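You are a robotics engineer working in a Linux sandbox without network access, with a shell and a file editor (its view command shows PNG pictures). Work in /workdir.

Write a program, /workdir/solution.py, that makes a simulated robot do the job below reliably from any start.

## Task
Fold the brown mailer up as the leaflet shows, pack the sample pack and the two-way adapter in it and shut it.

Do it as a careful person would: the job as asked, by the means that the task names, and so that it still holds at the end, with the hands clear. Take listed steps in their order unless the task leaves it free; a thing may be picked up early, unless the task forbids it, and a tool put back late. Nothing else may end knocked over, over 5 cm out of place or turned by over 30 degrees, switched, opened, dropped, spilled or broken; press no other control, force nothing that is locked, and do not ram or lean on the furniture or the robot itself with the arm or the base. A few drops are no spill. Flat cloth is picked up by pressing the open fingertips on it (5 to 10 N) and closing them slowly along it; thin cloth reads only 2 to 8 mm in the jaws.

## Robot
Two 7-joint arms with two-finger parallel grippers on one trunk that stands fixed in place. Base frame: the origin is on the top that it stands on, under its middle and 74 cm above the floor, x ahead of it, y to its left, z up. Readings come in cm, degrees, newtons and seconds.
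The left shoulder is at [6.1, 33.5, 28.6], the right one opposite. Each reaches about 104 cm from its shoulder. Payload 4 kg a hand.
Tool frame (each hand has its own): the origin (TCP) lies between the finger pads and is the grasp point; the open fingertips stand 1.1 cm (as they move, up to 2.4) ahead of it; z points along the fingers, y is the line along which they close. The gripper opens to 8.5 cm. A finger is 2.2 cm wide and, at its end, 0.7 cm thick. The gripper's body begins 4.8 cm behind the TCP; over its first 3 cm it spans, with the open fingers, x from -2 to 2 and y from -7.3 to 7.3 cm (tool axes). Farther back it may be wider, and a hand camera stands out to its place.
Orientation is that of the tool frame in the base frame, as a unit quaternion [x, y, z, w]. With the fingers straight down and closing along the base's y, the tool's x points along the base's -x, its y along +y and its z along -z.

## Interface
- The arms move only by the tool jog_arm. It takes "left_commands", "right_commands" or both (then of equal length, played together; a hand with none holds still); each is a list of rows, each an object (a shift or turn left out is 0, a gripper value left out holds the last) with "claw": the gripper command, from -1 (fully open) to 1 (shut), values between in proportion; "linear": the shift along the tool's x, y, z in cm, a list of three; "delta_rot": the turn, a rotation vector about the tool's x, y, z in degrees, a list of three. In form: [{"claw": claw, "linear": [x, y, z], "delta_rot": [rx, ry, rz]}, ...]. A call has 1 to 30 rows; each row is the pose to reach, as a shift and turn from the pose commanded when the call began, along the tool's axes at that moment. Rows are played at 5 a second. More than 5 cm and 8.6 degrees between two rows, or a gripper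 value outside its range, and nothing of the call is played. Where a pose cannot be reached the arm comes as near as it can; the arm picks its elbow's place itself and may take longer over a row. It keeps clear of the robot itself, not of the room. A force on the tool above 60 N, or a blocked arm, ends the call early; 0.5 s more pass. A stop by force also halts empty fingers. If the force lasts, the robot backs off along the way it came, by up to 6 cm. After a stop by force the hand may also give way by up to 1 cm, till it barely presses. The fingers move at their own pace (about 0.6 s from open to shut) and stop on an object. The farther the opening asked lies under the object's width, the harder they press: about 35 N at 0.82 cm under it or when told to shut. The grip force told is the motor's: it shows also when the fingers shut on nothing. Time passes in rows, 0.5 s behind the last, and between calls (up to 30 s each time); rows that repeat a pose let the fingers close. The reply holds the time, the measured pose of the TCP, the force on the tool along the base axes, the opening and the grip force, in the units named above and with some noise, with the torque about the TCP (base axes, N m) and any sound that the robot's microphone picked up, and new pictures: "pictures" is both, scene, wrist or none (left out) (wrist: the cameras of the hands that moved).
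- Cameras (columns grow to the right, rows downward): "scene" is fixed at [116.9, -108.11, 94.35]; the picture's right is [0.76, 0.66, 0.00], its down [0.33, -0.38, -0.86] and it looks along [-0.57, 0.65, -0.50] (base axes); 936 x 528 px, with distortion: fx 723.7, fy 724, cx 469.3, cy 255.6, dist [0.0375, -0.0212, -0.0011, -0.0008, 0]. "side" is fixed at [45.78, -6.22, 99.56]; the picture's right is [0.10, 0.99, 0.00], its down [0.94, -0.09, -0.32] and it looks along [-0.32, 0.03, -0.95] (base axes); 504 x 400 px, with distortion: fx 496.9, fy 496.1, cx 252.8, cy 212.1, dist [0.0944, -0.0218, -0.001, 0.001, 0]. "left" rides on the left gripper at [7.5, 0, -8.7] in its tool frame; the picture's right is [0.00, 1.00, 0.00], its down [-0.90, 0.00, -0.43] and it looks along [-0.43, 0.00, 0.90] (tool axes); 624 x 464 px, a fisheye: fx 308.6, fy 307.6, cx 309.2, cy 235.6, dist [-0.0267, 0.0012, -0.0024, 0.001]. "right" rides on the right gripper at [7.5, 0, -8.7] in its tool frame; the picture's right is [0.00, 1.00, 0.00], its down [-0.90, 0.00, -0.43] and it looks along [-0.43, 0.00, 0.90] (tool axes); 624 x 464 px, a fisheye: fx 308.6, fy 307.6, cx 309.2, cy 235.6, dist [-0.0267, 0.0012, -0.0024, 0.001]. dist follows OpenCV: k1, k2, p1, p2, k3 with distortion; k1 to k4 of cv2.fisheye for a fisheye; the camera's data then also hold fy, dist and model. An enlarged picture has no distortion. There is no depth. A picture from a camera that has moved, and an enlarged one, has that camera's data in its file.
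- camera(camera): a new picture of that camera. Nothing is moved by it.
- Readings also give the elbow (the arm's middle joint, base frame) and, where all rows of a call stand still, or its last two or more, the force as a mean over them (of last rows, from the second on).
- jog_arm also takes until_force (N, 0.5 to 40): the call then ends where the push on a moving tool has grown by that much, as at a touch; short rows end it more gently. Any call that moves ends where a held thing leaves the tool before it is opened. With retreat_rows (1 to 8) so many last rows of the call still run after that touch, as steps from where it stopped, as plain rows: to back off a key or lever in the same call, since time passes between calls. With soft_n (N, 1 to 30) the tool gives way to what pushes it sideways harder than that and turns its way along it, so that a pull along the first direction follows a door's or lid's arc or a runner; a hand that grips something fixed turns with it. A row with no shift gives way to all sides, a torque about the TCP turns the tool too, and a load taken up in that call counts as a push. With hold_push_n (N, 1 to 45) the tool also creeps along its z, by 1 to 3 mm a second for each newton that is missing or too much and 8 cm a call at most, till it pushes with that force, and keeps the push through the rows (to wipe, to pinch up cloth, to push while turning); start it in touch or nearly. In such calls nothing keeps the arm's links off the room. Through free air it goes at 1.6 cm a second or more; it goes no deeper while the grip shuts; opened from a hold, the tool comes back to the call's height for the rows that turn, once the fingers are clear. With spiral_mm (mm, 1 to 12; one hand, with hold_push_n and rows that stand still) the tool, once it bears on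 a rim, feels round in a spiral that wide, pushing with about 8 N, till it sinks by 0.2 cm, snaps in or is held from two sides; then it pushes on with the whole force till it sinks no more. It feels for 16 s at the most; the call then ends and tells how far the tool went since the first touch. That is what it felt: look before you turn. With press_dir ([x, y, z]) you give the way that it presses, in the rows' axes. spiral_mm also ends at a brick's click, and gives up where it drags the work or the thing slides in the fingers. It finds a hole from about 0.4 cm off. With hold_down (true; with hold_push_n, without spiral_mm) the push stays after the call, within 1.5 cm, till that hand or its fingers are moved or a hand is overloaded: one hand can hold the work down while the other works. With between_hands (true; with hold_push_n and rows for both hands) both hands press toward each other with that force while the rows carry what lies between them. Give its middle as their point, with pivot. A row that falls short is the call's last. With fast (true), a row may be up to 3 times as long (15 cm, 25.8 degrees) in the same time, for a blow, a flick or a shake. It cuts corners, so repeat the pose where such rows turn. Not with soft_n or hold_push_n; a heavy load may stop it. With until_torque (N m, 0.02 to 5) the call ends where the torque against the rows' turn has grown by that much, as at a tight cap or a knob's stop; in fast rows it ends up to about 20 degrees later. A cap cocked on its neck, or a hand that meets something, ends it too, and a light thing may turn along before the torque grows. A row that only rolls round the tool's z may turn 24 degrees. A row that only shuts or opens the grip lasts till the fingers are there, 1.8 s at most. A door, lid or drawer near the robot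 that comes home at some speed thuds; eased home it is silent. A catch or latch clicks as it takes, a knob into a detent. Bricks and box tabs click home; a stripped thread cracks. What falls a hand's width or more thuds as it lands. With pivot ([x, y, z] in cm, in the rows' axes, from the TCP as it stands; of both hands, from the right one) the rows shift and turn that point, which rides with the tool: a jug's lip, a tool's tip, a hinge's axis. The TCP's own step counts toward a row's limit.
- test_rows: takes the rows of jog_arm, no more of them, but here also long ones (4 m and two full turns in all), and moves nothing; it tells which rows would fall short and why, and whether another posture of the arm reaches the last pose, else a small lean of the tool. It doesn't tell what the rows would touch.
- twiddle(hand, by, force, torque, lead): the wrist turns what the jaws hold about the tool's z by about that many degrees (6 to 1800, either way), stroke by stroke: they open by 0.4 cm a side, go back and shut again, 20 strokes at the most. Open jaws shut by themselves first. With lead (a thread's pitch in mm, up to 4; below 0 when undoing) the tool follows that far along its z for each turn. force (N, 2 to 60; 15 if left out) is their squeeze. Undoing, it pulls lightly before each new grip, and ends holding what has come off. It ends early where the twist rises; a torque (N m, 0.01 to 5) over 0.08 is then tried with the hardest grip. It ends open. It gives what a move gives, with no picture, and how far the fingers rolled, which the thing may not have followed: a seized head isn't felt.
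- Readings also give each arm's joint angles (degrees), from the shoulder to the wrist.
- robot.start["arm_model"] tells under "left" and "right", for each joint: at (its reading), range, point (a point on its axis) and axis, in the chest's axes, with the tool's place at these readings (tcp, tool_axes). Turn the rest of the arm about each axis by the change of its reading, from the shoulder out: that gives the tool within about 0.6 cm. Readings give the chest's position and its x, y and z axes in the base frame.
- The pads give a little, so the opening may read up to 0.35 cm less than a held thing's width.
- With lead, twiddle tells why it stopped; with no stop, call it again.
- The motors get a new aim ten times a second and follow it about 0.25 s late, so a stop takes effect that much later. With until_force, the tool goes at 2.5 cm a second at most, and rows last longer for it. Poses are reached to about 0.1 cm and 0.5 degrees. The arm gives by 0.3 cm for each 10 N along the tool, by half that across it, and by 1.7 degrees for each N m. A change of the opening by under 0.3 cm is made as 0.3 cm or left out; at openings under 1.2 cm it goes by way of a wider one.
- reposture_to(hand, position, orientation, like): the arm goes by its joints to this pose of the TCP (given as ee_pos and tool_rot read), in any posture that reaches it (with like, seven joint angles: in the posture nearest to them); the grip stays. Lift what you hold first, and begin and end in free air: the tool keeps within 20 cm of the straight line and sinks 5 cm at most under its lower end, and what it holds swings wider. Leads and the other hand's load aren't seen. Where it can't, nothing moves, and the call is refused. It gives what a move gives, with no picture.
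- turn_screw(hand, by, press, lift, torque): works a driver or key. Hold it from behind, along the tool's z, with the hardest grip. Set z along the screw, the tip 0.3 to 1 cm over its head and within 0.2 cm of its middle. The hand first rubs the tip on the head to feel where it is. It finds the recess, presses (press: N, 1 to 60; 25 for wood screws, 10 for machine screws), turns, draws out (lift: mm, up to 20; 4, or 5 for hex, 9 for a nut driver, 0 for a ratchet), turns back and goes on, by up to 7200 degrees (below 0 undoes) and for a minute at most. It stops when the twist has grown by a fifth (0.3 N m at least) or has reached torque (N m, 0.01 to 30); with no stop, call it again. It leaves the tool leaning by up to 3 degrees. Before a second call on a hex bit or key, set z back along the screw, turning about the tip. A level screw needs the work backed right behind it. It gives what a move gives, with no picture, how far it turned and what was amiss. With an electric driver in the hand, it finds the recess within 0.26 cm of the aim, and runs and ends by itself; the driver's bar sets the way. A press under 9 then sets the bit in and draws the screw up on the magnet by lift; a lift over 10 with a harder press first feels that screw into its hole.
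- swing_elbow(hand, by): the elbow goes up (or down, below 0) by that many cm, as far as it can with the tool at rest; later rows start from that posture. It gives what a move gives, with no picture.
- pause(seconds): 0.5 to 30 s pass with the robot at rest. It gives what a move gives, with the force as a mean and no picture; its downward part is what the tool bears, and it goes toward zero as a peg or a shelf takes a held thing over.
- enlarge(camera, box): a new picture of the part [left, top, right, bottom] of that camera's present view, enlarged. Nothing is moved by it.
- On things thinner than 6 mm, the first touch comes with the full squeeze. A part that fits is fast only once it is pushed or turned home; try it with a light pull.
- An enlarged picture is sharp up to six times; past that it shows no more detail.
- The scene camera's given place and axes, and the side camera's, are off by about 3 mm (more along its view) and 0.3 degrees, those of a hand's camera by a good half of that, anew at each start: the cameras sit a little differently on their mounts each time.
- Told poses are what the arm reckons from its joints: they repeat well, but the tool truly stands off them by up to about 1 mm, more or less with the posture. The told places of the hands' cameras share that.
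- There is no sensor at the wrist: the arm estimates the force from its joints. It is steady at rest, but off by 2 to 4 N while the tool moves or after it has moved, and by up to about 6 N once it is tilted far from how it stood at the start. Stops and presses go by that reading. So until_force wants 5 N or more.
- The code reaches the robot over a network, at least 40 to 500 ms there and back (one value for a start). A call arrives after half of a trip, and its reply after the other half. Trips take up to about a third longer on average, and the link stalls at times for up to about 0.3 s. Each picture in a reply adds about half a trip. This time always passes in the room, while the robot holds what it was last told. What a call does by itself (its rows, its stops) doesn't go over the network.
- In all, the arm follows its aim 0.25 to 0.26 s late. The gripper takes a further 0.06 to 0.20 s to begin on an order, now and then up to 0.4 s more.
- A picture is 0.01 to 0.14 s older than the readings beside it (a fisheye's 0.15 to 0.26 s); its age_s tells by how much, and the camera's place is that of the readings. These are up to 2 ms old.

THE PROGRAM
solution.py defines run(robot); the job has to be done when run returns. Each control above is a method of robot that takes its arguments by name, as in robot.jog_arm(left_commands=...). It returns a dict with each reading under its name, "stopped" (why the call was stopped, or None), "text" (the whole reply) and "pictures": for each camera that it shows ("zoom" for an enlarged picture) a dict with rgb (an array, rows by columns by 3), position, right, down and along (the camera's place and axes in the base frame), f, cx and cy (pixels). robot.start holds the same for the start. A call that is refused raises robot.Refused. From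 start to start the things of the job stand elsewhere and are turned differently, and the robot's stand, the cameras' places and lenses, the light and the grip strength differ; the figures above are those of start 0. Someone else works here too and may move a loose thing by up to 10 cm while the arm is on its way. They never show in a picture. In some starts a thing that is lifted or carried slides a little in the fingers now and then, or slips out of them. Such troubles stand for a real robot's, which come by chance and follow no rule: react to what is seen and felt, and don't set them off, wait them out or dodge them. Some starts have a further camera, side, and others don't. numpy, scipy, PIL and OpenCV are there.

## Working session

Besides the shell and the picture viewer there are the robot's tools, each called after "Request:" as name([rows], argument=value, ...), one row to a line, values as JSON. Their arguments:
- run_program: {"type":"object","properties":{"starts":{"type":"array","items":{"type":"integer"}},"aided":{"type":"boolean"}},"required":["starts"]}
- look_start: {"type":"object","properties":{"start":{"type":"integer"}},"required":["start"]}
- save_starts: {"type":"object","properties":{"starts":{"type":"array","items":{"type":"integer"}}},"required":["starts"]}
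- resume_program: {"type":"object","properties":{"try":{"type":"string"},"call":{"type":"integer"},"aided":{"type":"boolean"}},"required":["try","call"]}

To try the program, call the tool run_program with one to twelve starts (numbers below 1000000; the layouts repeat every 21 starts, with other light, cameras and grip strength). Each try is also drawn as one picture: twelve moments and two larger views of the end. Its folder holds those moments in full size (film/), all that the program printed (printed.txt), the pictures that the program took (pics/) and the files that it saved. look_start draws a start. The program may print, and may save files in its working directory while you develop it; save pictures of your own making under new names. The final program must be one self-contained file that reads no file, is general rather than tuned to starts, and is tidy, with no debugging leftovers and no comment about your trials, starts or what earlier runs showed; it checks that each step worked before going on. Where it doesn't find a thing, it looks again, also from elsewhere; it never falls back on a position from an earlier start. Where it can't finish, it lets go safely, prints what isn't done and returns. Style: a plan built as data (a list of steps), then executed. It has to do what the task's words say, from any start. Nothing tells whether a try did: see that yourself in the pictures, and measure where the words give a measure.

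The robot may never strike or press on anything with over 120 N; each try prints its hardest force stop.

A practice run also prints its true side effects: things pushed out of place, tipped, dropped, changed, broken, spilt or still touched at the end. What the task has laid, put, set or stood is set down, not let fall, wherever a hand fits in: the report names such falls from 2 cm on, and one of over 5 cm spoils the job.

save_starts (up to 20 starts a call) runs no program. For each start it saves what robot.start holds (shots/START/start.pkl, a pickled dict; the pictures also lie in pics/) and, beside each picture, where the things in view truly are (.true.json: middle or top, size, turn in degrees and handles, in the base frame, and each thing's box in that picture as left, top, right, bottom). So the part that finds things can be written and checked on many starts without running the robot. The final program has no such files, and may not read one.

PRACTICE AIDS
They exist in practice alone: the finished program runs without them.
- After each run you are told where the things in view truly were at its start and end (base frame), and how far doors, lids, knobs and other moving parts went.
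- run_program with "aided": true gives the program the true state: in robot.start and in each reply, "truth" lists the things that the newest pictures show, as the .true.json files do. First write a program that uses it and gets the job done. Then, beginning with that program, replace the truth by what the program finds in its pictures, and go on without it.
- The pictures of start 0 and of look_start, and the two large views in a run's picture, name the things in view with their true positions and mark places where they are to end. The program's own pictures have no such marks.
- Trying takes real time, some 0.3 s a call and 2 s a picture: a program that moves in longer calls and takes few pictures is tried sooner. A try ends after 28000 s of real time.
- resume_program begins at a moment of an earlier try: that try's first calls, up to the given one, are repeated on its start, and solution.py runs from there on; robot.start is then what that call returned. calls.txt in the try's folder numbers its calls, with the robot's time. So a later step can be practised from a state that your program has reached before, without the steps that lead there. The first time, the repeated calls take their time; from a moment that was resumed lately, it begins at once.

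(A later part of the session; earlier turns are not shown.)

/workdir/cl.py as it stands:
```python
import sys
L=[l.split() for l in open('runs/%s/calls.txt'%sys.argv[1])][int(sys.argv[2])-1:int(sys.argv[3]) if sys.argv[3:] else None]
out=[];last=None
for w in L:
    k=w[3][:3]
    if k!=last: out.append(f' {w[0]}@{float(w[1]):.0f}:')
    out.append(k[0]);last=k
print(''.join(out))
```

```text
Trouble with 'lay the sample pack within reach': stopped in row 20 (left hand): the held thing left the tool; the commanded pose is now the measured one.
The mailer is folded, packed and shut.

start 4014: the program ran to its end; ended at 613 s after 477 calls; force stops 0; side effects: none; picture: runs/080_start4014/film.png
truly, at the start (base frame, cm): brown mailer middle [18.3, -4.1, 0.2], turned 56.0 degrees; sample pack middle [23.7, -30.0, 1.0], turned 92.0 degrees; brown mailer inside top [18.0, -3.9, 0.3], turned 56.0 degrees; two-way adapter middle [20.6, 29.5, 1.0], turned 39.0 degrees; brown mailer right inner wall middle [29.1, 12.0, 0.2], turned to 0.0 degrees (shut 90.0, open 0.0); brown mailer right wall top middle [27.2, 9.1, 0.2], turned to 0.0 degrees (shut 90.0, open 0.0); brown mailer right front ear middle [32.2, 0.5, 0.2], turned to -0.0 degrees (shut 90.0, open 0.0); brown mailer right outer wall middle [25.3, 6.3, 0.2], turned to -0.0 degrees (shut 90.0, open 0.0); brown mailer right back ear middle [17.4, 10.5, 0.2], turned to 0.0 degrees (shut 90.0, open 0.0); brown mailer front wall middle [25.8, -9.2, 0.2], turned to 0.0 degrees (shut 90.0, open 0.0); brown mailer right lid wing middle [9.3, 14.7, 0.2], turned to 0.0 degrees (shut 90.0, open 0.0); brown mailer left front ear middle [19.2, -18.7, 0.2], turned to -0.0 degrees (shut 90.0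, open 0.0)
truly, at the end (base frame, cm): brown mailer middle [29.1, 0.0, 0.2], turned 90.0 degrees; sample pack middle [29.4, -3.1, 1.3], turned -177.0 degrees; brown mailer inside top [28.7, 0.0, 0.3], turned 90.0 degrees; two-way adapter middle [30.4, 3.6, 1.3], turned -2.0 degrees; brown mailer left wall top middle [29.1, -9.0, 6.4], turned to 93.6 degrees (shut 90.0, open 0.0); brown mailer right wall top middle [29.2, 9.0, 6.4], turned to 93.1 degrees (shut 90.0, open 0.0); brown mailer left front ear middle [32.4, -9.0, 3.2], turned to 89.5 degrees (shut 90.0, open 0.0); brown mailer right front ear middle [32.5, 9.0, 3.2], turned to 89.5 degrees (shut 90.0, open 0.0); brown mailer left lid wing middle [29.0, -8.3, 4.1], turned to 87.9 degrees (shut 90.0, open 0.0); brown mailer right lid wing middle [29.0, 8.2, 4.1], turned to 89.0 degrees (shut 90.0, open 0.0); brown mailer left outer wall middle [29.1, -9.4, 3.3], turned to 89.6 degrees (shut 90.0, open 0.0); brown mailer right outer wall middle [29.2, 9.4, 3.3], turned to 89.6 degrees (shut 90.0, open 0.0); brown mailer left inner wall middle [29.1, -8.7, 3.3], turned to 86.8 degrees (shut 90.0, open 0.0); brown mailer right inner wall middle [29.2, 8.6, 3.3], turned to 86.2 degrees (shut 90.0, open 0.0); brown mailer left back ear middle [25.8, -9.0, 3.2], turned to 89.5 degrees (shut 90.0, open 0.0); brown mailer right back ear middle [25.9, 9.0, 3.2], turned to 89.5 degrees (shut 90.0, open 0.0)
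truly, parts that move: brown mailer right inner wall turns from 90 (shut) to 0 (open) degrees: 0 at the start, 0 to 109.7 on the way, 86.2 at the end; brown mailer right wall top turns from 90 (shut) to 0 (open) degrees: 0 at the start, 0 to 98.5 on the way, 93.1 at the end; brown mailer right front ear turns from 90 (shut) to 0 (open) degrees: -0 at the start, -60.6 to 146.6 on the way, 89.5 at the end; brown mailer right outer wall turns from 90 (shut) to 0 (open) degrees: -0 at the start, -0 to 90.4 on the way, 89.6 at the end; brown mailer right back ear turns from 90 (shut) to 0 (open) degrees: 0 at the start, 0 to 146.1 on the way, 89.5 at the end; brown mailer front wall turns from 90 (shut) to 0 (open) degrees: 0 at the start, 0 to 155.7 on the way, 89.9 at the end; brown mailer right lid wing turns from 90 (shut) to 0 (open) degrees: 0 at the start, -0.3 to 97.7 on the way, 89 at the end; brown mailer left front ear turns from 90 (shut) to 0 (open) degrees: -0 at the start, -60.6 to 147.7 on the way, 89.5 at the end
The mailer is folded, packed and shut.

start 4018: the program ran to its end; ended at 565 s after 476 calls; force stops 0; side effects: none; picture: runs/080_start4018/film.png
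truly, at the start (base frame, cm): brown mailer middle [29.7, 3.4, 0.2], turned 110.0 degrees; sample pack middle [23.3, -31.4, 1.0], turned 114.0 degrees; brown mailer inside top [29.4, 3.3, 0.3], turned 110.0 degrees; two-way adapter middle [34.3, 31.8, 1.0], turned 147.0 degrees; brown mailer left front ear middle [42.1, -4.4, 0.2], turned to -0.0 degrees (shut 90.0, open 0.0); brown mailer left inner wall middle [36.5, -14.8, 0.2], turned to 0.0 degrees (shut 90.0, open 0.0); brown mailer left wall top middle [35.3, -11.6, 0.2], turned to 0.0 degrees (shut 90.0, open 0.0); brown mailer right front ear middle [34.0, 17.4, 0.2], turned to -0.0 degrees (shut 90.0, open 0.0); brown mailer left outer wall middle [34.1, -8.3, 0.2], turned to -0.0 degrees (shut 90.0, open 0.0); brown mailer front wall middle [38.2, 6.5, 0.2], turned to 0.0 degrees (shut 90.0, open 0.0); brown mailer left back ear middle [25.4, -10.6, 0.2], turned to 0.0 degrees (shut 90.0, open 0.0); brown mailer right outer wall middle [25.4, 15.1, 0.2], turned to -0.0 degrees (shut 90.0, open 0.0); brown mailer right wall top middle [24.2, 18.4, 0.2], turned to 0.0 degrees (shut 90.0, open 0.0); brown mailer right inner wall middle [23.0, 21.6, 0.2], turned to 0.0 degrees (shut 90.0, open 0.0); brown mailer back wall middle [21.2, 0.2, 0.2], turned to -0.0 degrees (shut 90.0, open 0.0); brown mailer left lid wing middle [16.5, -12.7, 0.2], turned to 0.0 degrees (shut 90.0, open 0.0)
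truly, at the end (base frame, cm): brown mailer middle [29.0, -0.4, 0.2], turned 92.0 degrees; sample pack middle [29.0, -3.4, 1.3], turned -176.0 degrees; brown mailer inside top [28.6, -0.4, 0.3], turned 92.0 degrees; two-way adapter middle [28.2, 3.2, 1.3], turned -180.0 degrees; brown mailer left wall top middle [29.3, -9.4, 6.4], turned to 93.8 degrees (shut 90.0, open 0.0); brown mailer right wall top middle [28.7, 8.7, 6.4], turned to 93.2 degrees (shut 90.0, open 0.0); brown mailer left front ear middle [32.5, -9.3, 3.2], turned to 89.5 degrees (shut 90.0, open 0.0); brown mailer right front ear middle [32.0, 8.7, 3.2], turned to 89.5 degrees (shut 90.0, open 0.0); brown mailer left lid wing middle [29.1, -8.6, 4.0], turned to 88.0 degrees (shut 90.0, open 0.0); brown mailer right lid wing middle [28.6, 7.9, 4.0], turned to 89.0 degrees (shut 90.0, open 0.0); brown mailer left outer wall middle [29.3, -9.7, 3.3], turned to 89.6 degrees (shut 90.0, open 0.0); brown mailer right outer wall middle [28.7, 9.0, 3.3], turned to 89.6 degrees (shut 90.0, open 0.0); brown mailer left inner wall middle [29.3, -9.0, 3.3], turned to 86.5 degrees (shut 90.0, open 0.0); brown mailer right inner wall middle [28.7, 8.3, 3.3], turned to 86.1 degrees (shut 90.0, open 0.0); brown mailer left back ear middle [26.0, -9.5, 3.2], turned to 89.5 degrees (shut 90.0, open 0.0); brown mailer right back ear middle [25.4, 8.6, 3.2], turned to 89.5 degrees (shut 90.0, open 0.0)
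truly, parts that move: brown mailer left front ear turns from 90 (shut) to 0 (open) degrees: -0 at the start, -55.5 to 151.1 on the way, 89.5 at the end; brown mailer left inner wall turns from 90 (shut) to 0 (open) degrees: 0 at the start, 0 to 110.5 on the way, 86.5 at the end; brown mailer left wall top turns from 90 (shut) to 0 (open) degrees: 0 at the start, 0 to 98.5 on the way, 93.8 at the end; brown mailer right front ear turns from 90 (shut) to 0 (open) degrees: -0 at the start, -55.5 to 148.5 on the way, 89.5 at the end; brown mailer left outer wall turns from 90 (shut) to 0 (open) degrees: -0 at the start, -0 to 90.4 on the way, 89.6 at the end; brown mailer front wall turns from 90 (shut) to 0 (open) degrees: 0 at the start, 0 to 154.2 on the way, 89.8 at the end; brown mailer left back ear turns from 90 (shut) to 0 (open) degrees: 0 at the start, 0 to 145.4 on the way, 89.5 at the end; brown mailer right outer wall turns from 90 (shut) to 0 (open) degrees: -0 at the start, -0 to 90.4 on the way, 89.6 at the end
The mailer is folded, packed and shut.

start 4020: the program ran to its end; ended at 665 s after 530 calls; force stops 0; side effects: none; picture: runs/080_start4020/film.png
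truly, at the start (base frame, cm): brown mailer middle [26.1, -1.2, 0.2], turned 113.0 degrees; sample pack middle [17.8, -30.6, 1.0], turned 97.0 degrees; brown mailer inside top [25.7, -1.4, 0.3], turned 113.0 degrees; two-way adapter middle [20.4, 25.7, 1.0], turned -62.0 degrees; brown mailer right front ear middle [29.8, 13.0, 0.2], turned to -0.0 degrees (shut 90.0, open 0.0); brown mailer front wall middle [34.4, 2.3, 0.2], turned to 0.0 degrees (shut 90.0, open 0.0); brown mailer left inner wall middle [33.6, -19.1, 0.2], turned to 0.0 degrees (shut 90.0, open 0.0); brown mailer left wall top middle [32.3, -15.9, 0.2], turned to 0.0 degrees (shut 90.0, open 0.0); brown mailer left front ear middle [38.8, -8.5, 0.2], turned to -0.0 degrees (shut 90.0, open 0.0); brown mailer left outer wall middle [31.0, -12.7, 0.2], turned to -0.0 degrees (shut 90.0, open 0.0); brown mailer right outer wall middle [21.3, 10.3, 0.2], turned to -0.0 degrees (shut 90.0, open 0.0); brown mailer right wall top middle [19.9, 13.5, 0.2], turned to 0.0 degrees (shut 90.0, open 0.0); brown mailer right inner wall middle [18.6, 16.7, 0.2], turned to 0.0 degrees (shut 90.0, open 0.0); brown mailer left back ear middle [22.4, -15.4, 0.2], turned to 0.0 degrees (shut 90.0, open 0.0); brown mailer right back ear middle [13.4, 6.0, 0.2], turned to 0.0 degrees (shut 90.0, open 0.0); brown mailer back wall middle [17.8, -4.7, 0.2], turned to -0.0 degrees (shut 90.0, open 0.0)
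truly, at the end (base frame, cm): brown mailer middle [28.9, 0.0, 0.2], turned 91.0 degrees; sample pack middle [29.2, -3.1, 1.3], turned -178.0 degrees; brown mailer inside top [28.5, 0.0, 0.3], turned 91.0 degrees; two-way adapter middle [30.1, 3.7, 1.3], turned 0.0 degrees; brown mailer left wall top middle [29.0, -9.0, 6.4], turned to 93.5 degrees (shut 90.0, open 0.0); brown mailer right wall top middle [28.8, 9.0, 6.4], turned to 93.5 degrees (shut 90.0, open 0.0); brown mailer right front ear middle [32.1, 9.0, 3.2], turned to 89.5 degrees (shut 90.0, open 0.0); brown mailer left front ear middle [32.3, -9.0, 3.2], turned to 89.5 degrees (shut 90.0, open 0.0); brown mailer left lid wing middle [28.9, -8.3, 4.1], turned to 87.9 degrees (shut 90.0, open 0.0); brown mailer right lid wing middle [28.7, 8.2, 4.1], turned to 89.0 degrees (shut 90.0, open 0.0); brown mailer right outer wall middle [28.8, 9.3, 3.3], turned to 89.6 degrees (shut 90.0, open 0.0); brown mailer left outer wall middle [29.0, -9.4, 3.3], turned to 89.6 degrees (shut 90.0, open 0.0); brown mailer left inner wall middle [29.0, -8.7, 3.3], turned to 86.8 degrees (shut 90.0, open 0.0); brown mailer right inner wall middle [28.8, 8.6, 3.3], turned to 85.8 degrees (shut 90.0, open 0.0); brown mailer left back ear middle [25.7, -9.1, 3.2], turned to 89.5 degrees (shut 90.0, open 0.0); brown mailer right back ear middle [25.6, 9.0, 3.2], turned to 89.5 degrees (shut 90.0, open 0.0)
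truly, parts that move: brown mailer right front ear turns from 90 (shut) to 0 (open) degrees: -0 at the start, -57 to 155.2 on the way, 89.5 at the end; brown mailer front wall turns from 90 (shut) to 0 (open) degrees: 0 at the start, 0 to 154.6 on the way, 89.9 at the end; brown mailer left inner wall turns from 90 (shut) to 0 (open) degrees: 0 at the start, 0 to 110.5 on the way, 86.8 at the end; brown mailer left wall top turns from 90 (shut) to 0 (open) degrees: 0 at the start, 0 to 98.2 on the way, 93.5 at the end; brown mailer left front ear turns from 90 (shut) to 0 (open) degrees: -0 at the start, -57 to 147.5 on the way, 89.5 at the end; brown mailer left outer wall turns from 90 (shut) to 0 (open) degrees: -0 at the start, -0 to 90.4 on the way, 89.6 at the end; brown mailer right outer wall turns from 90 (shut) to 0 (open) degrees: -0 at the start, -0 to 90.4 on the way, 89.6 at the end; brown mailer right wall top turns from 90 (shut) to 0 (open) degrees: 0 at the start, 0 to 98.4 on the way, 93.5 at the end
The mailer is folded, packed and shut.
```

View /workdir/runs/080_start4005/film.png

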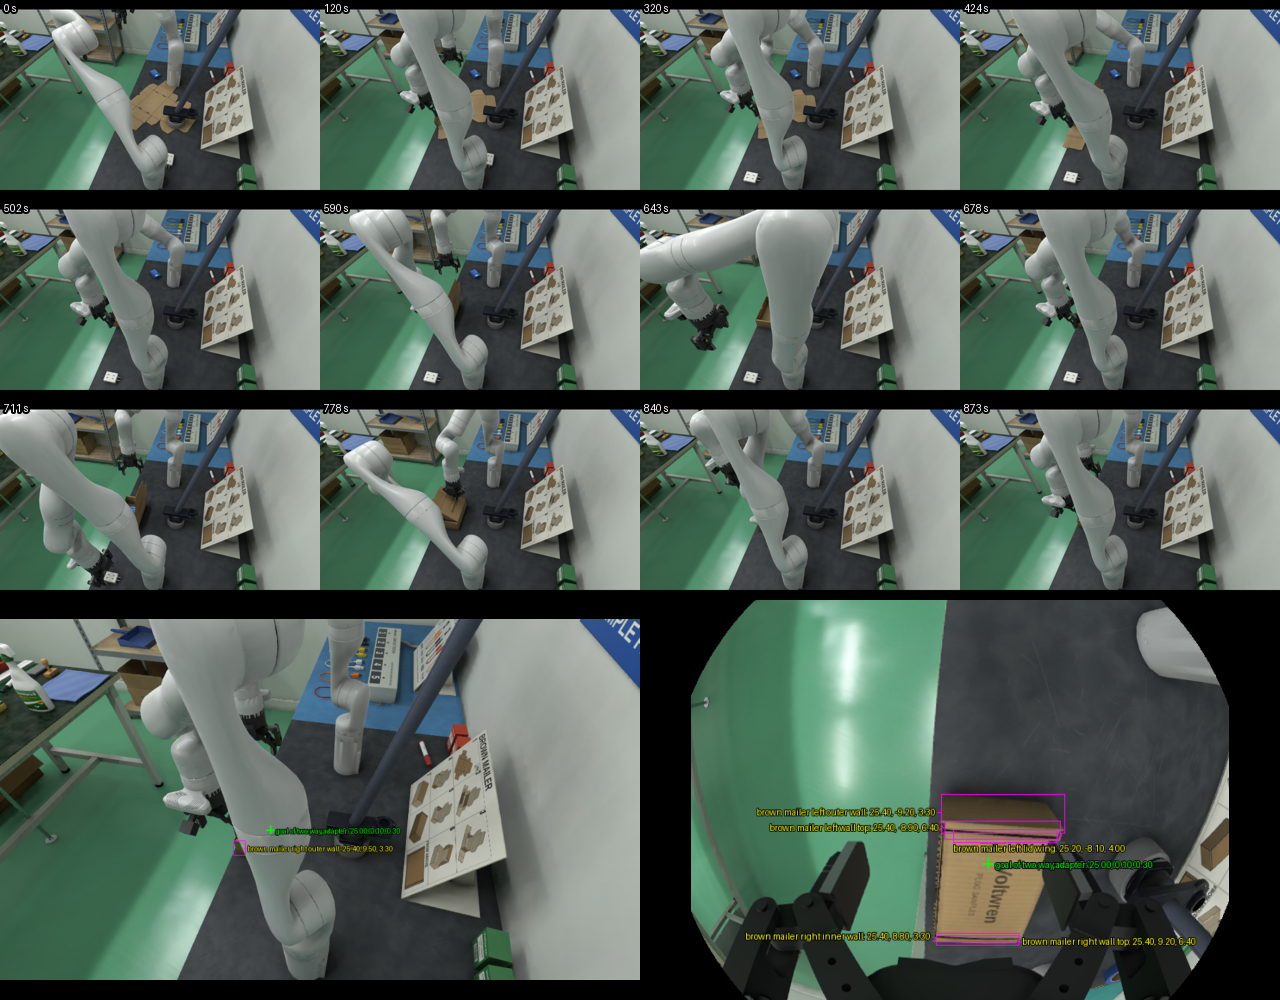

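```bash
cd /workdir; cmp solution.py final_080.py && echo same; ls runs/080_start4002; python3 cl.py 080_start4002 1 | cut -c1-1500
```

```text
same
calls.txt
film
film.png
pics
printed.txt
solution.py
 1@0:ccc 4@7:jj 6@11:cc 8@15:j 9@15:ccc 12@20:j 13@20:ccc 16@29:jj 18@33:ccc 21@36:jj 23@39:ccc 26@44:jjjjjjjjjjj 37@69:p 38@71:jj 40@74:ccc 43@77:jj 45@81:ccc 48@84:jj 50@87:ccc 53@90:jjjjjjjj 61@112:ccccccccccccccc 76@123:tt 78@127:j 79@128:cc 81@130:j 82@130:cc 84@134:jjjjjjjjj 93@148:cccccc 99@152:tt 101@157:j 102@158:cc 104@160:j 105@161:cc 107@164:jjjj 111@170:ccc 114@173:jjjjjjj 121@187:ccccccccc 130@196:j 131@196:ccc 134@200:jj 136@202:ccc 139@207:jjjjjjjjjj 149@230:p 150@232:jj 152@236:ccc 155@239:jj 157@243:ccc 160@246:jj 162@248:ccc 165@251:jjjjjj 171@262:ccccccccccccccc 186@274:j 187@275:ccc 190@278:jj 192@280:ccc 195@286:jj 197@296:p 198@298:jj 200@300:ccc 203@304:jjj 206@312:ccc 209@315:jj 211@317:ccc 214@322:jj 216@332:p 217@334:jj 219@336:ccc 222@341:j 223@341:ccc 226@346:jj 228@356:p 229@358:jj 231@360:cccccc 237@367:jjjjjjjjjj 247@390:p 248@393:jj 250@396:ccccccccc 259@404:jjjj 263@411:ccccccccc 272@420:jjjj 276@427:ccc 279@430:jj 281@434:ccc 284@440:jjjjjj 290@450:ccc 293@453:jj 295@456:ccc 298@460:j 299@460:ccc 302@463:jj 304@466:cccccc 310@473:jjjj 314@480:ccc 317@484:jjj 320@490:cccccccccccc 332@502:jjjjj 337@509:ccc 340@513:jjjjjjjjjjjjjjjjjjjjjjjjj 365@558:ccccccccc 374@567:jjjjjj 380@578:ccccccccc 389@588:jjjjjjjjjjjjjjjjjjjjjjjjjjjjjjj 420@646:cccccc 426@650:j 427@651:ccc 430@654:jjjj 434@662:ccccccccc 443@668:tt 445@673:j 446@673:cc 448@675:j 449@676:cc 451@679:jjjj 455@687:cccccc 461@692:jjjjjjj 468@705:c 469@708:jj 471@710:cccccc 477@714:tt 479@71
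```

Request:
run_program(starts=[4204,4205,4208,4210,4211,4214,4216,4217,4220,4212,4218,4215])

```text
start 4204: the program ran to its end; ended at 484 s after 323 calls; force stops 0; side effects: none; picture: runs/081_start4204/film.png
truly, at the start (base frame, cm): brown mailer middle [30.2, 6.9, 0.2], turned 79.0 degrees; sample pack middle [3.9, -17.0, 1.0], turned -143.0 degrees; brown mailer inside top [29.8, 7.0, 0.3], turned 79.0 degrees; two-way adapter middle [26.8, 44.1, 1.0], turned -84.0 degrees; brown mailer left front ear middle [36.8, -6.2, 0.2], turned to -0.0 degrees (shut 90.0, open 0.0); brown mailer front wall middle [39.0, 5.2, 0.2], turned to 0.0 degrees (shut 90.0, open 0.0); brown mailer left outer wall middle [27.8, -5.4, 0.2], turned to -0.0 degrees (shut 90.0, open 0.0); brown mailer left wall top middle [27.2, -8.8, 0.2], turned to 0.0 degrees (shut 90.0, open 0.0); brown mailer left inner wall middle [26.5, -12.2, 0.2], turned to 0.0 degrees (shut 90.0, open 0.0); brown mailer right front ear middle [41.1, 16.6, 0.2], turned to -0.0 degrees (shut 90.0, open 0.0); brown mailer left back ear middle [19.2, -2.9, 0.2], turned to 0.0 degrees (shut 90.0, open 0.0); brown mailer back wall middle [21.2, 8.6, 0.2], turned to -0.0 degrees (shut 90.0, open 0.0); brown mailer right outer wall middle [32.5, 19.2, 0.2], turned to -0.0 degrees (shut 90.0, open 0.0); brown mailer right wall top middle [33.1, 22.6, 0.2], turned to 0.0 degrees (shut 90.0, open 0.0); brown mailer right back ear middle [23.6, 20.0, 0.2], turned to 0.0 degrees (shut 90.0, open 0.0); brown mailer left lid wing middle [10.5, -0.1, 0.2], turned to 0.0 degrees (shut 90.0, open 0.0)
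truly, at the end (base frame, cm): brown mailer middle [35.1, -0.1, 0.2], turned 90.0 degrees; sample pack middle [26.9, -34.0, 1.0], turned 180.0 degrees; brown mailer inside top [34.7, -0.1, 0.3], turned 90.0 degrees; two-way adapter middle [26.8, 44.1, 1.0], turned -84.0 degrees; brown mailer left front ear middle [38.9, -9.2, 3.6], turned to 87.7 degrees (shut 90.0, open 0.0); brown mailer right front ear middle [38.9, 9.1, 3.6], turned to 85.1 degrees (shut 90.0, open 0.0); brown mailer right inner wall middle [35.0, 19.3, 0.2], turned to -0.0 degrees (shut 90.0, open 0.0); brown mailer left inner wall middle [35.2, -19.5, 0.2], turned to -0.0 degrees (shut 90.0, open 0.0); brown mailer left wall top middle [35.1, -16.1, 0.2], turned to -0.0 degrees (shut 90.0, open 0.0); brown mailer right wall top middle [35.1, 15.9, 0.2], turned to -0.0 degrees (shut 90.0, open 0.0); brown mailer left outer wall middle [35.1, -12.6, 0.2], turned to 0.1 degrees (shut 90.0, open 0.0); brown mailer right outer wall middle [35.1, 12.4, 0.2], turned to 0.1 degrees (shut 90.0, open 0.0); brown mailer left back ear middle [26.2, -9.4, 2.8], turned to 84.3 degrees (shut 90.0, open 0.0); brown mailer right back ear middle [26.2, 9.1, 2.8], turned to 84.4 degrees (shut 90.0, open 0.0); brown mailer front wall middle [41.5, -0.1, 3.2], turned to 80.4 degrees (shut 90.0, open 0.0); brown mailer back wall middle [26.0, -0.1, 0.2], turned to 0.0 degrees (shut 90.0, open 0.0)
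truly, parts that move: brown mailer left front ear turns from 90 (shut) to 0 (open) degrees: -0 at the start, -51 to 151.5 on the way, 87.7 at the end; brown mailer front wall turns from 90 (shut) to 0 (open) degrees: 0 at the start, 0 to 152.9 on the way, 80.4 at the end; brown mailer left outer wall turns from 90 (shut) to 0 (open) degrees: -0 at the start, -0 to 0.2 on the way, 0.1 at the end; brown mailer left wall top turns from 90 (shut) to 0 (open) degrees: 0 at the start, 0 to 0 on the way, -0 at the end; brown mailer left inner wall turns from 90 (shut) to 0 (open) degrees: 0 at the start, 0 to 0 on the way, -0 at the end; brown mailer right front ear turns from 90 (shut) to 0 (open) degrees: -0 at the start, -51 to 148.5 on the way, 85.1 at the end; brown mailer left back ear turns from 90 (shut) to 0 (open) degrees: 0 at the start, 0 to 146.6 on the way, 84.3 at the end; brown mailer back wall turns from 90 (shut) to 0 (open) degrees: -0 at the start, -0 to -0 on the way, 0 at the end
Trouble with 'fold the second back ear in': the back ear does not stand.
Trouble with 'fold the second back ear in': the fingertip does not catch the flap's edge.
Trouble with 'fold the second back ear in': the fingertip does not catch the flap's edge.
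Trouble with 'fold the second back ear in': the fingertip does not catch the flap's edge.
Not done: fold the second back ear in; set the front wall upright; fold the back wall up; bring the mailer before the robot; roll the first side wall in; change hands; roll the second side wall in; set the box back from the table's edge; pack the sample pack; pack the adapter; fold the lid's wings in; crease the tuck flap; shut the lid.

start 4205: the program ran to its end; ended at 679 s after 482 calls; force stops 0; side effects: none; picture: runs/081_start4205/film.png
truly, at the start (base frame, cm): brown mailer middle [23.0, 9.8, 0.2], turned 96.0 degrees; sample pack middle [18.3, -32.8, 1.0], turned -106.0 degrees; brown mailer inside top [22.6, 9.8, 0.3], turned 96.0 degrees; two-way adapter middle [24.3, 39.9, 1.0], turned 58.0 degrees; brown mailer left front ear middle [33.0, -0.8, 0.2], turned to -0.0 degrees (shut 90.0, open 0.0); brown mailer right front ear middle [30.6, 22.3, 0.2], turned to -0.0 degrees (shut 90.0, open 0.0); brown mailer left wall top middle [24.6, -6.1, 0.2], turned to 0.0 degrees (shut 90.0, open 0.0); brown mailer left inner wall middle [24.9, -9.5, 0.2], turned to 0.0 degrees (shut 90.0, open 0.0); brown mailer left outer wall middle [24.2, -2.6, 0.2], turned to -0.0 degrees (shut 90.0, open 0.0); brown mailer front wall middle [31.9, 10.7, 0.2], turned to 0.0 degrees (shut 90.0, open 0.0); brown mailer right inner wall middle [21.0, 29.1, 0.2], turned to 0.0 degrees (shut 90.0, open 0.0); brown mailer right wall top middle [21.3, 25.7, 0.2], turned to 0.0 degrees (shut 90.0, open 0.0); brown mailer right outer wall middle [21.7, 22.2, 0.2], turned to -0.0 degrees (shut 90.0, open 0.0); brown mailer left back ear middle [15.3, -2.7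, 0.2], turned to 0.0 degrees (shut 90.0, open 0.0); brown mailer back wall middle [13.9, 8.9, 0.2], turned to -0.0 degrees (shut 90.0, open 0.0); brown mailer right back ear middle [12.9, 20.5, 0.2], turned to 0.0 degrees (shut 90.0, open 0.0)
truly, at the end (base frame, cm): brown mailer middle [28.7, -0.1, 0.2], turned 90.0 degrees; sample pack middle [29.0, -3.4, 1.3], turned -177.0 degrees; brown mailer inside top [28.3, -0.1, 0.3], turned 90.0 degrees; two-way adapter middle [29.3, 3.4, 1.3], turned -1.0 degrees; brown mailer right wall top middle [28.7, 8.9, 6.4], turned to 93.4 degrees (shut 90.0, open 0.0); brown mailer left wall top middle [28.7, -9.1, 6.4], turned to 93.8 degrees (shut 90.0, open 0.0); brown mailer right front ear middle [32.0, 8.9, 3.2], turned to 89.5 degrees (shut 90.0, open 0.0); brown mailer left front ear middle [32.0, -9.1, 3.2], turned to 89.5 degrees (shut 90.0, open 0.0); brown mailer right lid wing middle [28.5, 8.1, 4.1], turned to 89.0 degrees (shut 90.0, open 0.0); brown mailer left lid wing middle [28.6, -8.4, 4.1], turned to 88.1 degrees (shut 90.0, open 0.0); brown mailer right outer wall middle [28.7, 9.2, 3.3], turned to 89.6 degrees (shut 90.0, open 0.0); brown mailer left outer wall middle [28.7, -9.5, 3.3], turned to 89.6 degrees (shut 90.0, open 0.0); brown mailer right inner wall middle [28.7, 8.5, 3.3], turned to 86.0 degrees (shut 90.0, open 0.0); brown mailer left inner wall middle [28.7, -8.8, 3.3], turned to 86.4 degrees (shut 90.0, open 0.0); brown mailer left back ear middle [25.4, -9.1, 3.2], turned to 89.5 degrees (shut 90.0, open 0.0); brown mailer right back ear middle [25.4, 8.9, 3.2], turned to 89.5 degrees (shut 90.0, open 0.0)
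truly, parts that move: brown mailer left front ear turns from 90 (shut) to 0 (open) degrees: -0 at the start, -59.2 to 149.1 on the way, 89.5 at the end; brown mailer right front ear turns from 90 (shut) to 0 (open) degrees: -0 at the start, -59.2 to 148.5 on the way, 89.5 at the end; brown mailer left wall top turns from 90 (shut) to 0 (open) degrees: 0 at the start, 0 to 98.4 on the way, 93.8 at the end; brown mailer left inner wall turns from 90 (shut) to 0 (open) degrees: 0 at the start, 0 to 110.4 on the way, 86.4 at the end; brown mailer left outer wall turns from 90 (shut) to 0 (open) degrees: -0 at the start, -0 to 90.4 on the way, 89.6 at the end; brown mailer front wall turns from 90 (shut) to 0 (open) degrees: 0 at the start, 0 to 155.3 on the way, 89.7 at the end; brown mailer right inner wall turns from 90 (shut) to 0 (open) degrees: 0 at the start, 0 to 109.2 on the way, 86 at the end; brown mailer right wall top turns from 90 (shut) to 0 (open) degrees: 0 at the start, 0 to 98.3 on the way, 93.4 at the end
The mailer is folded, packed and shut.

start 4208: the program ran to its end; ended at 559 s after 479 calls; force stops 0; side effects: none; picture: runs/081_start4208/film.png
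truly, at the start (base frame, cm): brown mailer middle [23.0, -5.2, 0.2], turned 66.0 degrees; sample pack middle [26.2, -29.9, 1.0], turned 112.0 degrees; brown mailer inside top [22.6, -5.0, 0.3], turned 66.0 degrees; two-way adapter middle [16.3, 23.8, 1.0], turned -3.0 degrees; brown mailer right front ear middle [35.9, 1.7, 0.2], turned to -0.0 degrees (shut 90.0, open 0.0); brown mailer right inner wall middle [31.0, 12.5, 0.2], turned to 0.0 degrees (shut 90.0, open 0.0); brown mailer right wall top middle [29.6, 9.4, 0.2], turned to 0.0 degrees (shut 90.0, open 0.0); brown mailer right outer wall middle [28.1, 6.2, 0.2], turned to -0.0 degrees (shut 90.0, open 0.0); brown mailer front wall middle [31.2, -8.9, 0.2], turned to 0.0 degrees (shut 90.0, open 0.0); brown mailer right back ear middle [19.6, 9.1, 0.2], turned to 0.0 degrees (shut 90.0, open 0.0); brown mailer left front ear middle [26.4, -19.5, 0.2], turned to -0.0 degrees (shut 90.0, open 0.0); brown mailer back wall middle [14.7, -1.5, 0.2], turned to -0.0 degrees (shut 90.0, open 0.0); brown mailer right lid wing middle [10.9, 11.8, 0.2], turned to 0.0 degrees (shut 90.0, open 0.0); brown mailer left wall top middle [16.4, -19.8, 0.2], turned to 0.0 degrees (shut 90.0, open 0.0); brown mailer left inner wall middle [15.0, -22.9, 0.2], turned to 0.0 degrees (shut 90.0, open 0.0); brown mailer left outer wall middle [17.9, -16.6, 0.2], turned to -0.0 degrees (shut 90.0, open 0.0)
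truly, at the end (base frame, cm): brown mailer middle [29.1, -0.2, 0.2], turned 90.0 degrees; sample pack middle [29.1, -3.2, 1.3], turned -178.0 degrees; brown mailer inside top [28.7, -0.2, 0.3], turned 90.0 degrees; two-way adapter middle [30.1, 3.3, 1.3], turned -2.0 degrees; brown mailer left wall top middle [29.1, -9.3, 6.4], turned to 93.5 degrees (shut 90.0, open 0.0); brown mailer right wall top middle [29.0, 8.8, 6.4], turned to 93.2 degrees (shut 90.0, open 0.0); brown mailer left front ear middle [32.4, -9.2, 3.2], turned to 89.5 degrees (shut 90.0, open 0.0); brown mailer right front ear middle [32.3, 8.8, 3.2], turned to 89.5 degrees (shut 90.0, open 0.0); brown mailer left lid wing middle [28.9, -8.5, 4.1], turned to 87.9 degrees (shut 90.0, open 0.0); brown mailer right lid wing middle [28.9, 8.0, 4.0], turned to 89.0 degrees (shut 90.0, open 0.0); brown mailer left outer wall middle [29.1, -9.6, 3.3], turned to 89.6 degrees (shut 90.0, open 0.0); brown mailer right outer wall middle [29.0, 9.1, 3.3], turned to 89.6 degrees (shut 90.0, open 0.0); brown mailer left inner wall middle [29.1, -8.9, 3.3], turned to 86.9 degrees (shut 90.0, open 0.0); brown mailer right inner wall middle [29.0, 8.4, 3.3], turned to 86.1 degrees (shut 90.0, open 0.0); brown mailer left back ear middle [25.8, -9.3, 3.2], turned to 89.5 degrees (shut 90.0, open 0.0); brown mailer right back ear middle [25.7, 8.8, 3.2], turned to 89.5 degrees (shut 90.0, open 0.0)
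truly, parts that move: brown mailer right front ear turns from 90 (shut) to 0 (open) degrees: -0 at the start, -56.7 to 148.8 on the way, 89.5 at the end; brown mailer right inner wall turns from 90 (shut) to 0 (open) degrees: 0 at the start, 0 to 112.7 on the way, 86.1 at the end; brown mailer right wall top turns from 90 (shut) to 0 (open) degrees: 0 at the start, 0 to 98.5 on the way, 93.2 at the end; brown mailer right outer wall turns from 90 (shut) to 0 (open) degrees: -0 at the start, -0 to 90.4 on the way, 89.6 at the end; brown mailer front wall turns from 90 (shut) to 0 (open) degrees: 0 at the start, 0 to 154.5 on the way, 89.7 at the end; brown mailer right back ear turns from 90 (shut) to 0 (open) degrees: 0 at the start, 0 to 145.9 on the way, 89.5 at the end; brown mailer left front ear turns from 90 (shut) to 0 (open) degrees: -0 at the start, -56.7 to 146.3 on the way, 89.5 at the end; brown mailer back wall turns from 90 (shut) to 0 (open) degrees: -0 at the start, -0.2 to 91.3 on the way, 89.6 at the end
The mailer is folded, packed and shut.

start 4210: the program ran to its end; ended at 635 s after 513 calls; force stops 0; side effects: none; picture: runs/081_start4210/film.png
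truly, at the start (base frame, cm): brown mailer middle [20.3, 2.2, 0.2], turned 79.0 degrees; sample pack middle [23.6, -37.1, 1.0], turned -173.0 degrees; brown mailer inside top [19.9, 2.2, 0.3], turned 79.0 degrees; two-way adapter middle [21.4, 38.8, 1.0], turned -174.0 degrees; brown mailer left front ear middle [26.9, -10.9, 0.2], turned to -0.0 degrees (shut 90.0, open 0.0); brown mailer front wall middle [29.1, 0.5, 0.2], turned to 0.0 degrees (shut 90.0, open 0.0); brown mailer right front ear middle [31.2, 11.9, 0.2], turned to -0.0 degrees (shut 90.0, open 0.0); brown mailer left outer wall middle [18.0, -10.1, 0.2], turned to -0.0 degrees (shut 90.0, open 0.0); brown mailer right inner wall middle [23.8, 21.2, 0.2], turned to 0.0 degrees (shut 90.0, open 0.0); brown mailer left wall top middle [17.3, -13.5, 0.2], turned to 0.0 degrees (shut 90.0, open 0.0); brown mailer right wall top middle [23.2, 17.9, 0.2], turned to 0.0 degrees (shut 90.0, open 0.0); brown mailer left inner wall middle [16.7, -16.9, 0.2], turned to 0.0 degrees (shut 90.0, open 0.0); brown mailer right outer wall middle [22.6, 14.5, 0.2], turned to -0.0 degrees (shut 90.0, open 0.0); brown mailer right back ear middle [13.6, 15.2, 0.2], turned to 0.0 degrees (shut 90.0, open 0.0); brown mailer left back ear middle [9.4, -7.6, 0.2], turned to 0.0 degrees (shut 90.0, open 0.0); brown mailer back wall middle [11.3, 3.8, 0.2], turned to -0.0 degrees (shut 90.0, open 0.0)
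truly, at the end (base frame, cm): brown mailer middle [28.8, -0.2, 0.2], turned 91.0 degrees; sample pack middle [29.0, -3.4, 1.3], turned -179.0 degrees; brown mailer inside top [28.4, -0.2, 0.3], turned 91.0 degrees; two-way adapter middle [27.4, 3.5, 1.3], turned 178.0 degrees; brown mailer right wall top middle [28.7, 8.9, 6.4], turned to 93.1 degrees (shut 90.0, open 0.0); brown mailer left wall top middle [28.8, -9.2, 6.4], turned to 93.3 degrees (shut 90.0, open 0.0); brown mailer right front ear middle [32.0, 8.9, 3.2], turned to 89.5 degrees (shut 90.0, open 0.0); brown mailer left front ear middle [32.2, -9.1, 3.2], turned to 89.5 degrees (shut 90.0, open 0.0); brown mailer right lid wing middle [28.5, 8.1, 4.0], turned to 89.0 degrees (shut 90.0, open 0.0); brown mailer left lid wing middle [28.7, -8.4, 4.0], turned to 87.9 degrees (shut 90.0, open 0.0); brown mailer right outer wall middle [28.7, 9.2, 3.3], turned to 89.6 degrees (shut 90.0, open 0.0); brown mailer left outer wall middle [28.8, -9.5, 3.3], turned to 89.6 degrees (shut 90.0, open 0.0); brown mailer right inner wall middle [28.7, 8.5, 3.3], turned to 86.3 degrees (shut 90.0, open 0.0); brown mailer left inner wall middle [28.8, -8.8, 3.3], turned to 87.1 degrees (shut 90.0, open 0.0); brown mailer right back ear middle [25.4, 8.8, 3.2], turned to 89.5 degrees (shut 90.0, open 0.0); brown mailer left back ear middle [25.6, -9.2, 3.2], turned to 89.5 degrees (shut 90.0, open 0.0)
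truly, parts that move: brown mailer left front ear turns from 90 (shut) to 0 (open) degrees: -0 at the start, -53.4 to 150.6 on the way, 89.5 at the end; brown mailer front wall turns from 90 (shut) to 0 (open) degrees: 0 at the start, 0 to 153.6 on the way, 89.2 at the end; brown mailer right front ear turns from 90 (shut) to 0 (open) degrees: -0 at the start, -53.4 to 146.4 on the way, 89.5 at the end; brown mailer left outer wall turns from 90 (shut) to 0 (open) degrees: -0 at the start, -0 to 90.4 on the way, 89.6 at the end; brown mailer right inner wall turns from 90 (shut) to 0 (open) degrees: 0 at the start, 0 to 109.2 on the way, 86.3 at the end; brown mailer left wall top turns from 90 (shut) to 0 (open) degrees: 0 at the start, 0 to 98.4 on the way, 93.3 at the end; brown mailer right wall top turns from 90 (shut) to 0 (open) degrees: 0 at the start, 0 to 98.6 on the way, 93.1 at the end; brown mailer left inner wall turns from 90 (shut) to 0 (open) degrees: 0 at the start, 0 to 110.3 on the way, 87.1 at the end
Trouble with 'pack the sample pack': the sample pack is not between the fingers.
The mailer is folded, packed and shut.

start 4211: the program ran to its end; ended at 626 s after 485 calls; force stops 0; side effects: none; picture: runs/081_start4211/film.png
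truly, at the start (base frame, cm): brown mailer middle [19.4, 7.9, 0.2], turned 85.0 degrees; sample pack middle [19.5, -40.5, 1.0], turned 122.0 degrees; brown mailer inside top [19.0, 7.9, 0.3], turned 85.0 degrees; two-way adapter middle [22.9, 39.0, 1.0], turned 111.0 degrees; brown mailer right front ear middle [29.2, 18.7, 0.2], turned to -0.0 degrees (shut 90.0, open 0.0); brown mailer left front ear middle [27.3, -4.4, 0.2], turned to -0.0 degrees (shut 90.0, open 0.0); brown mailer front wall middle [28.4, 7.1, 0.2], turned to 0.0 degrees (shut 90.0, open 0.0); brown mailer right inner wall middle [21.0, 27.2, 0.2], turned to 0.0 degrees (shut 90.0, open 0.0); brown mailer right wall top middle [20.7, 23.8, 0.2], turned to 0.0 degrees (shut 90.0, open 0.0); brown mailer right outer wall middle [20.4, 20.4, 0.2], turned to -0.0 degrees (shut 90.0, open 0.0); brown mailer left outer wall middle [18.3, -4.6, 0.2], turned to -0.0 degrees (shut 90.0, open 0.0); brown mailer left wall top middle [18.0, -8.0, 0.2], turned to 0.0 degrees (shut 90.0, open 0.0); brown mailer left inner wall middle [17.7, -11.4, 0.2], turned to 0.0 degrees (shut 90.0, open 0.0); brown mailer right back ear middle [11.5, 20.2, 0.2], turned to 0.0 degrees (shut 90.0, open 0.0); brown mailer left back ear middle [9.5, -2.9, 0.2], turned to 0.0 degrees (shut 90.0, open 0.0); brown mailer back wall middle [10.3, 8.7, 0.2], turned to -0.0 degrees (shut 90.0, open 0.0)
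truly, at the end (base frame, cm): brown mailer middle [28.9, -0.3, 0.2], turned 90.0 degrees; sample pack middle [29.1, -3.3, 1.3], turned -179.0 degrees; brown mailer inside top [28.5, -0.3, 0.3], turned 90.0 degrees; brown mailer left wall top middle [28.8, -9.3, 6.4], turned to 93.6 degrees (shut 90.0, open 0.0); brown mailer right wall top middle [29.0, 8.7, 6.4], turned to 93.0 degrees (shut 90.0, open 0.0); brown mailer left front ear middle [32.2, -9.3, 3.2], turned to 89.5 degrees (shut 90.0, open 0.0); brown mailer right front ear middle [32.3, 8.7, 3.2], turned to 89.5 degrees (shut 90.0, open 0.0); brown mailer left lid wing middle [28.7, -8.6, 4.0], turned to 87.9 degrees (shut 90.0, open 0.0); brown mailer right lid wing middle [28.8, 8.0, 4.0], turned to 89.0 degrees (shut 90.0, open 0.0); brown mailer left outer wall middle [28.8, -9.6, 3.3], turned to 89.6 degrees (shut 90.0, open 0.0); brown mailer right outer wall middle [29.0, 9.1, 3.3], turned to 89.6 degrees (shut 90.0, open 0.0); brown mailer left inner wall middle [28.8, -9.0, 3.3], turned to 86.8 degrees (shut 90.0, open 0.0); brown mailer right inner wall middle [29.0, 8.4, 3.3], turned to 86.3 degrees (shut 90.0, open 0.0); brown mailer left back ear middle [25.6, -9.3, 3.2], turned to 89.5 degrees (shut 90.0, open 0.0); brown mailer right back ear middle [25.7, 8.8, 3.2], turned to 89.5 degrees (shut 90.0, open 0.0); brown mailer lid middle [28.7, -0.3, 6.4], turned to 91.3 degrees (shut 90.0, open 0.0)
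truly, parts that move: brown mailer right front ear turns from 90 (shut) to 0 (open) degrees: -0 at the start, -54.2 to 149.8 on the way, 89.5 at the end; brown mailer left front ear turns from 90 (shut) to 0 (open) degrees: -0 at the start, -54.2 to 146.1 on the way, 89.5 at the end; brown mailer front wall turns from 90 (shut) to 0 (open) degrees: 0 at the start, 0 to 153.8 on the way, 89.3 at the end; brown mailer right inner wall turns from 90 (shut) to 0 (open) degrees: 0 at the start, 0 to 112.7 on the way, 86.3 at the end; brown mailer right wall top turns from 90 (shut) to 0 (open) degrees: 0 at the start, 0 to 98.4 on the way, 93 at the end; brown mailer right outer wall turns from 90 (shut) to 0 (open) degrees: -0 at the start, -0 to 90.4 on the way, 89.6 at the end; brown mailer left outer wall turns from 90 (shut) to 0 (open) degrees: -0 at the start, -0 to 90.4 on the way, 89.6 at the end; brown mailer left wall top turns from 90 (shut) to 0 (open) degrees: 0 at the start, 0 to 98.1 on the way, 93.6 at the end
The mailer is folded, packed and shut.

start 4214: the program ran to its end; ended at 872 s after 511 calls; force stops 0; side effects: none; picture: runs/081_start4214/film.png
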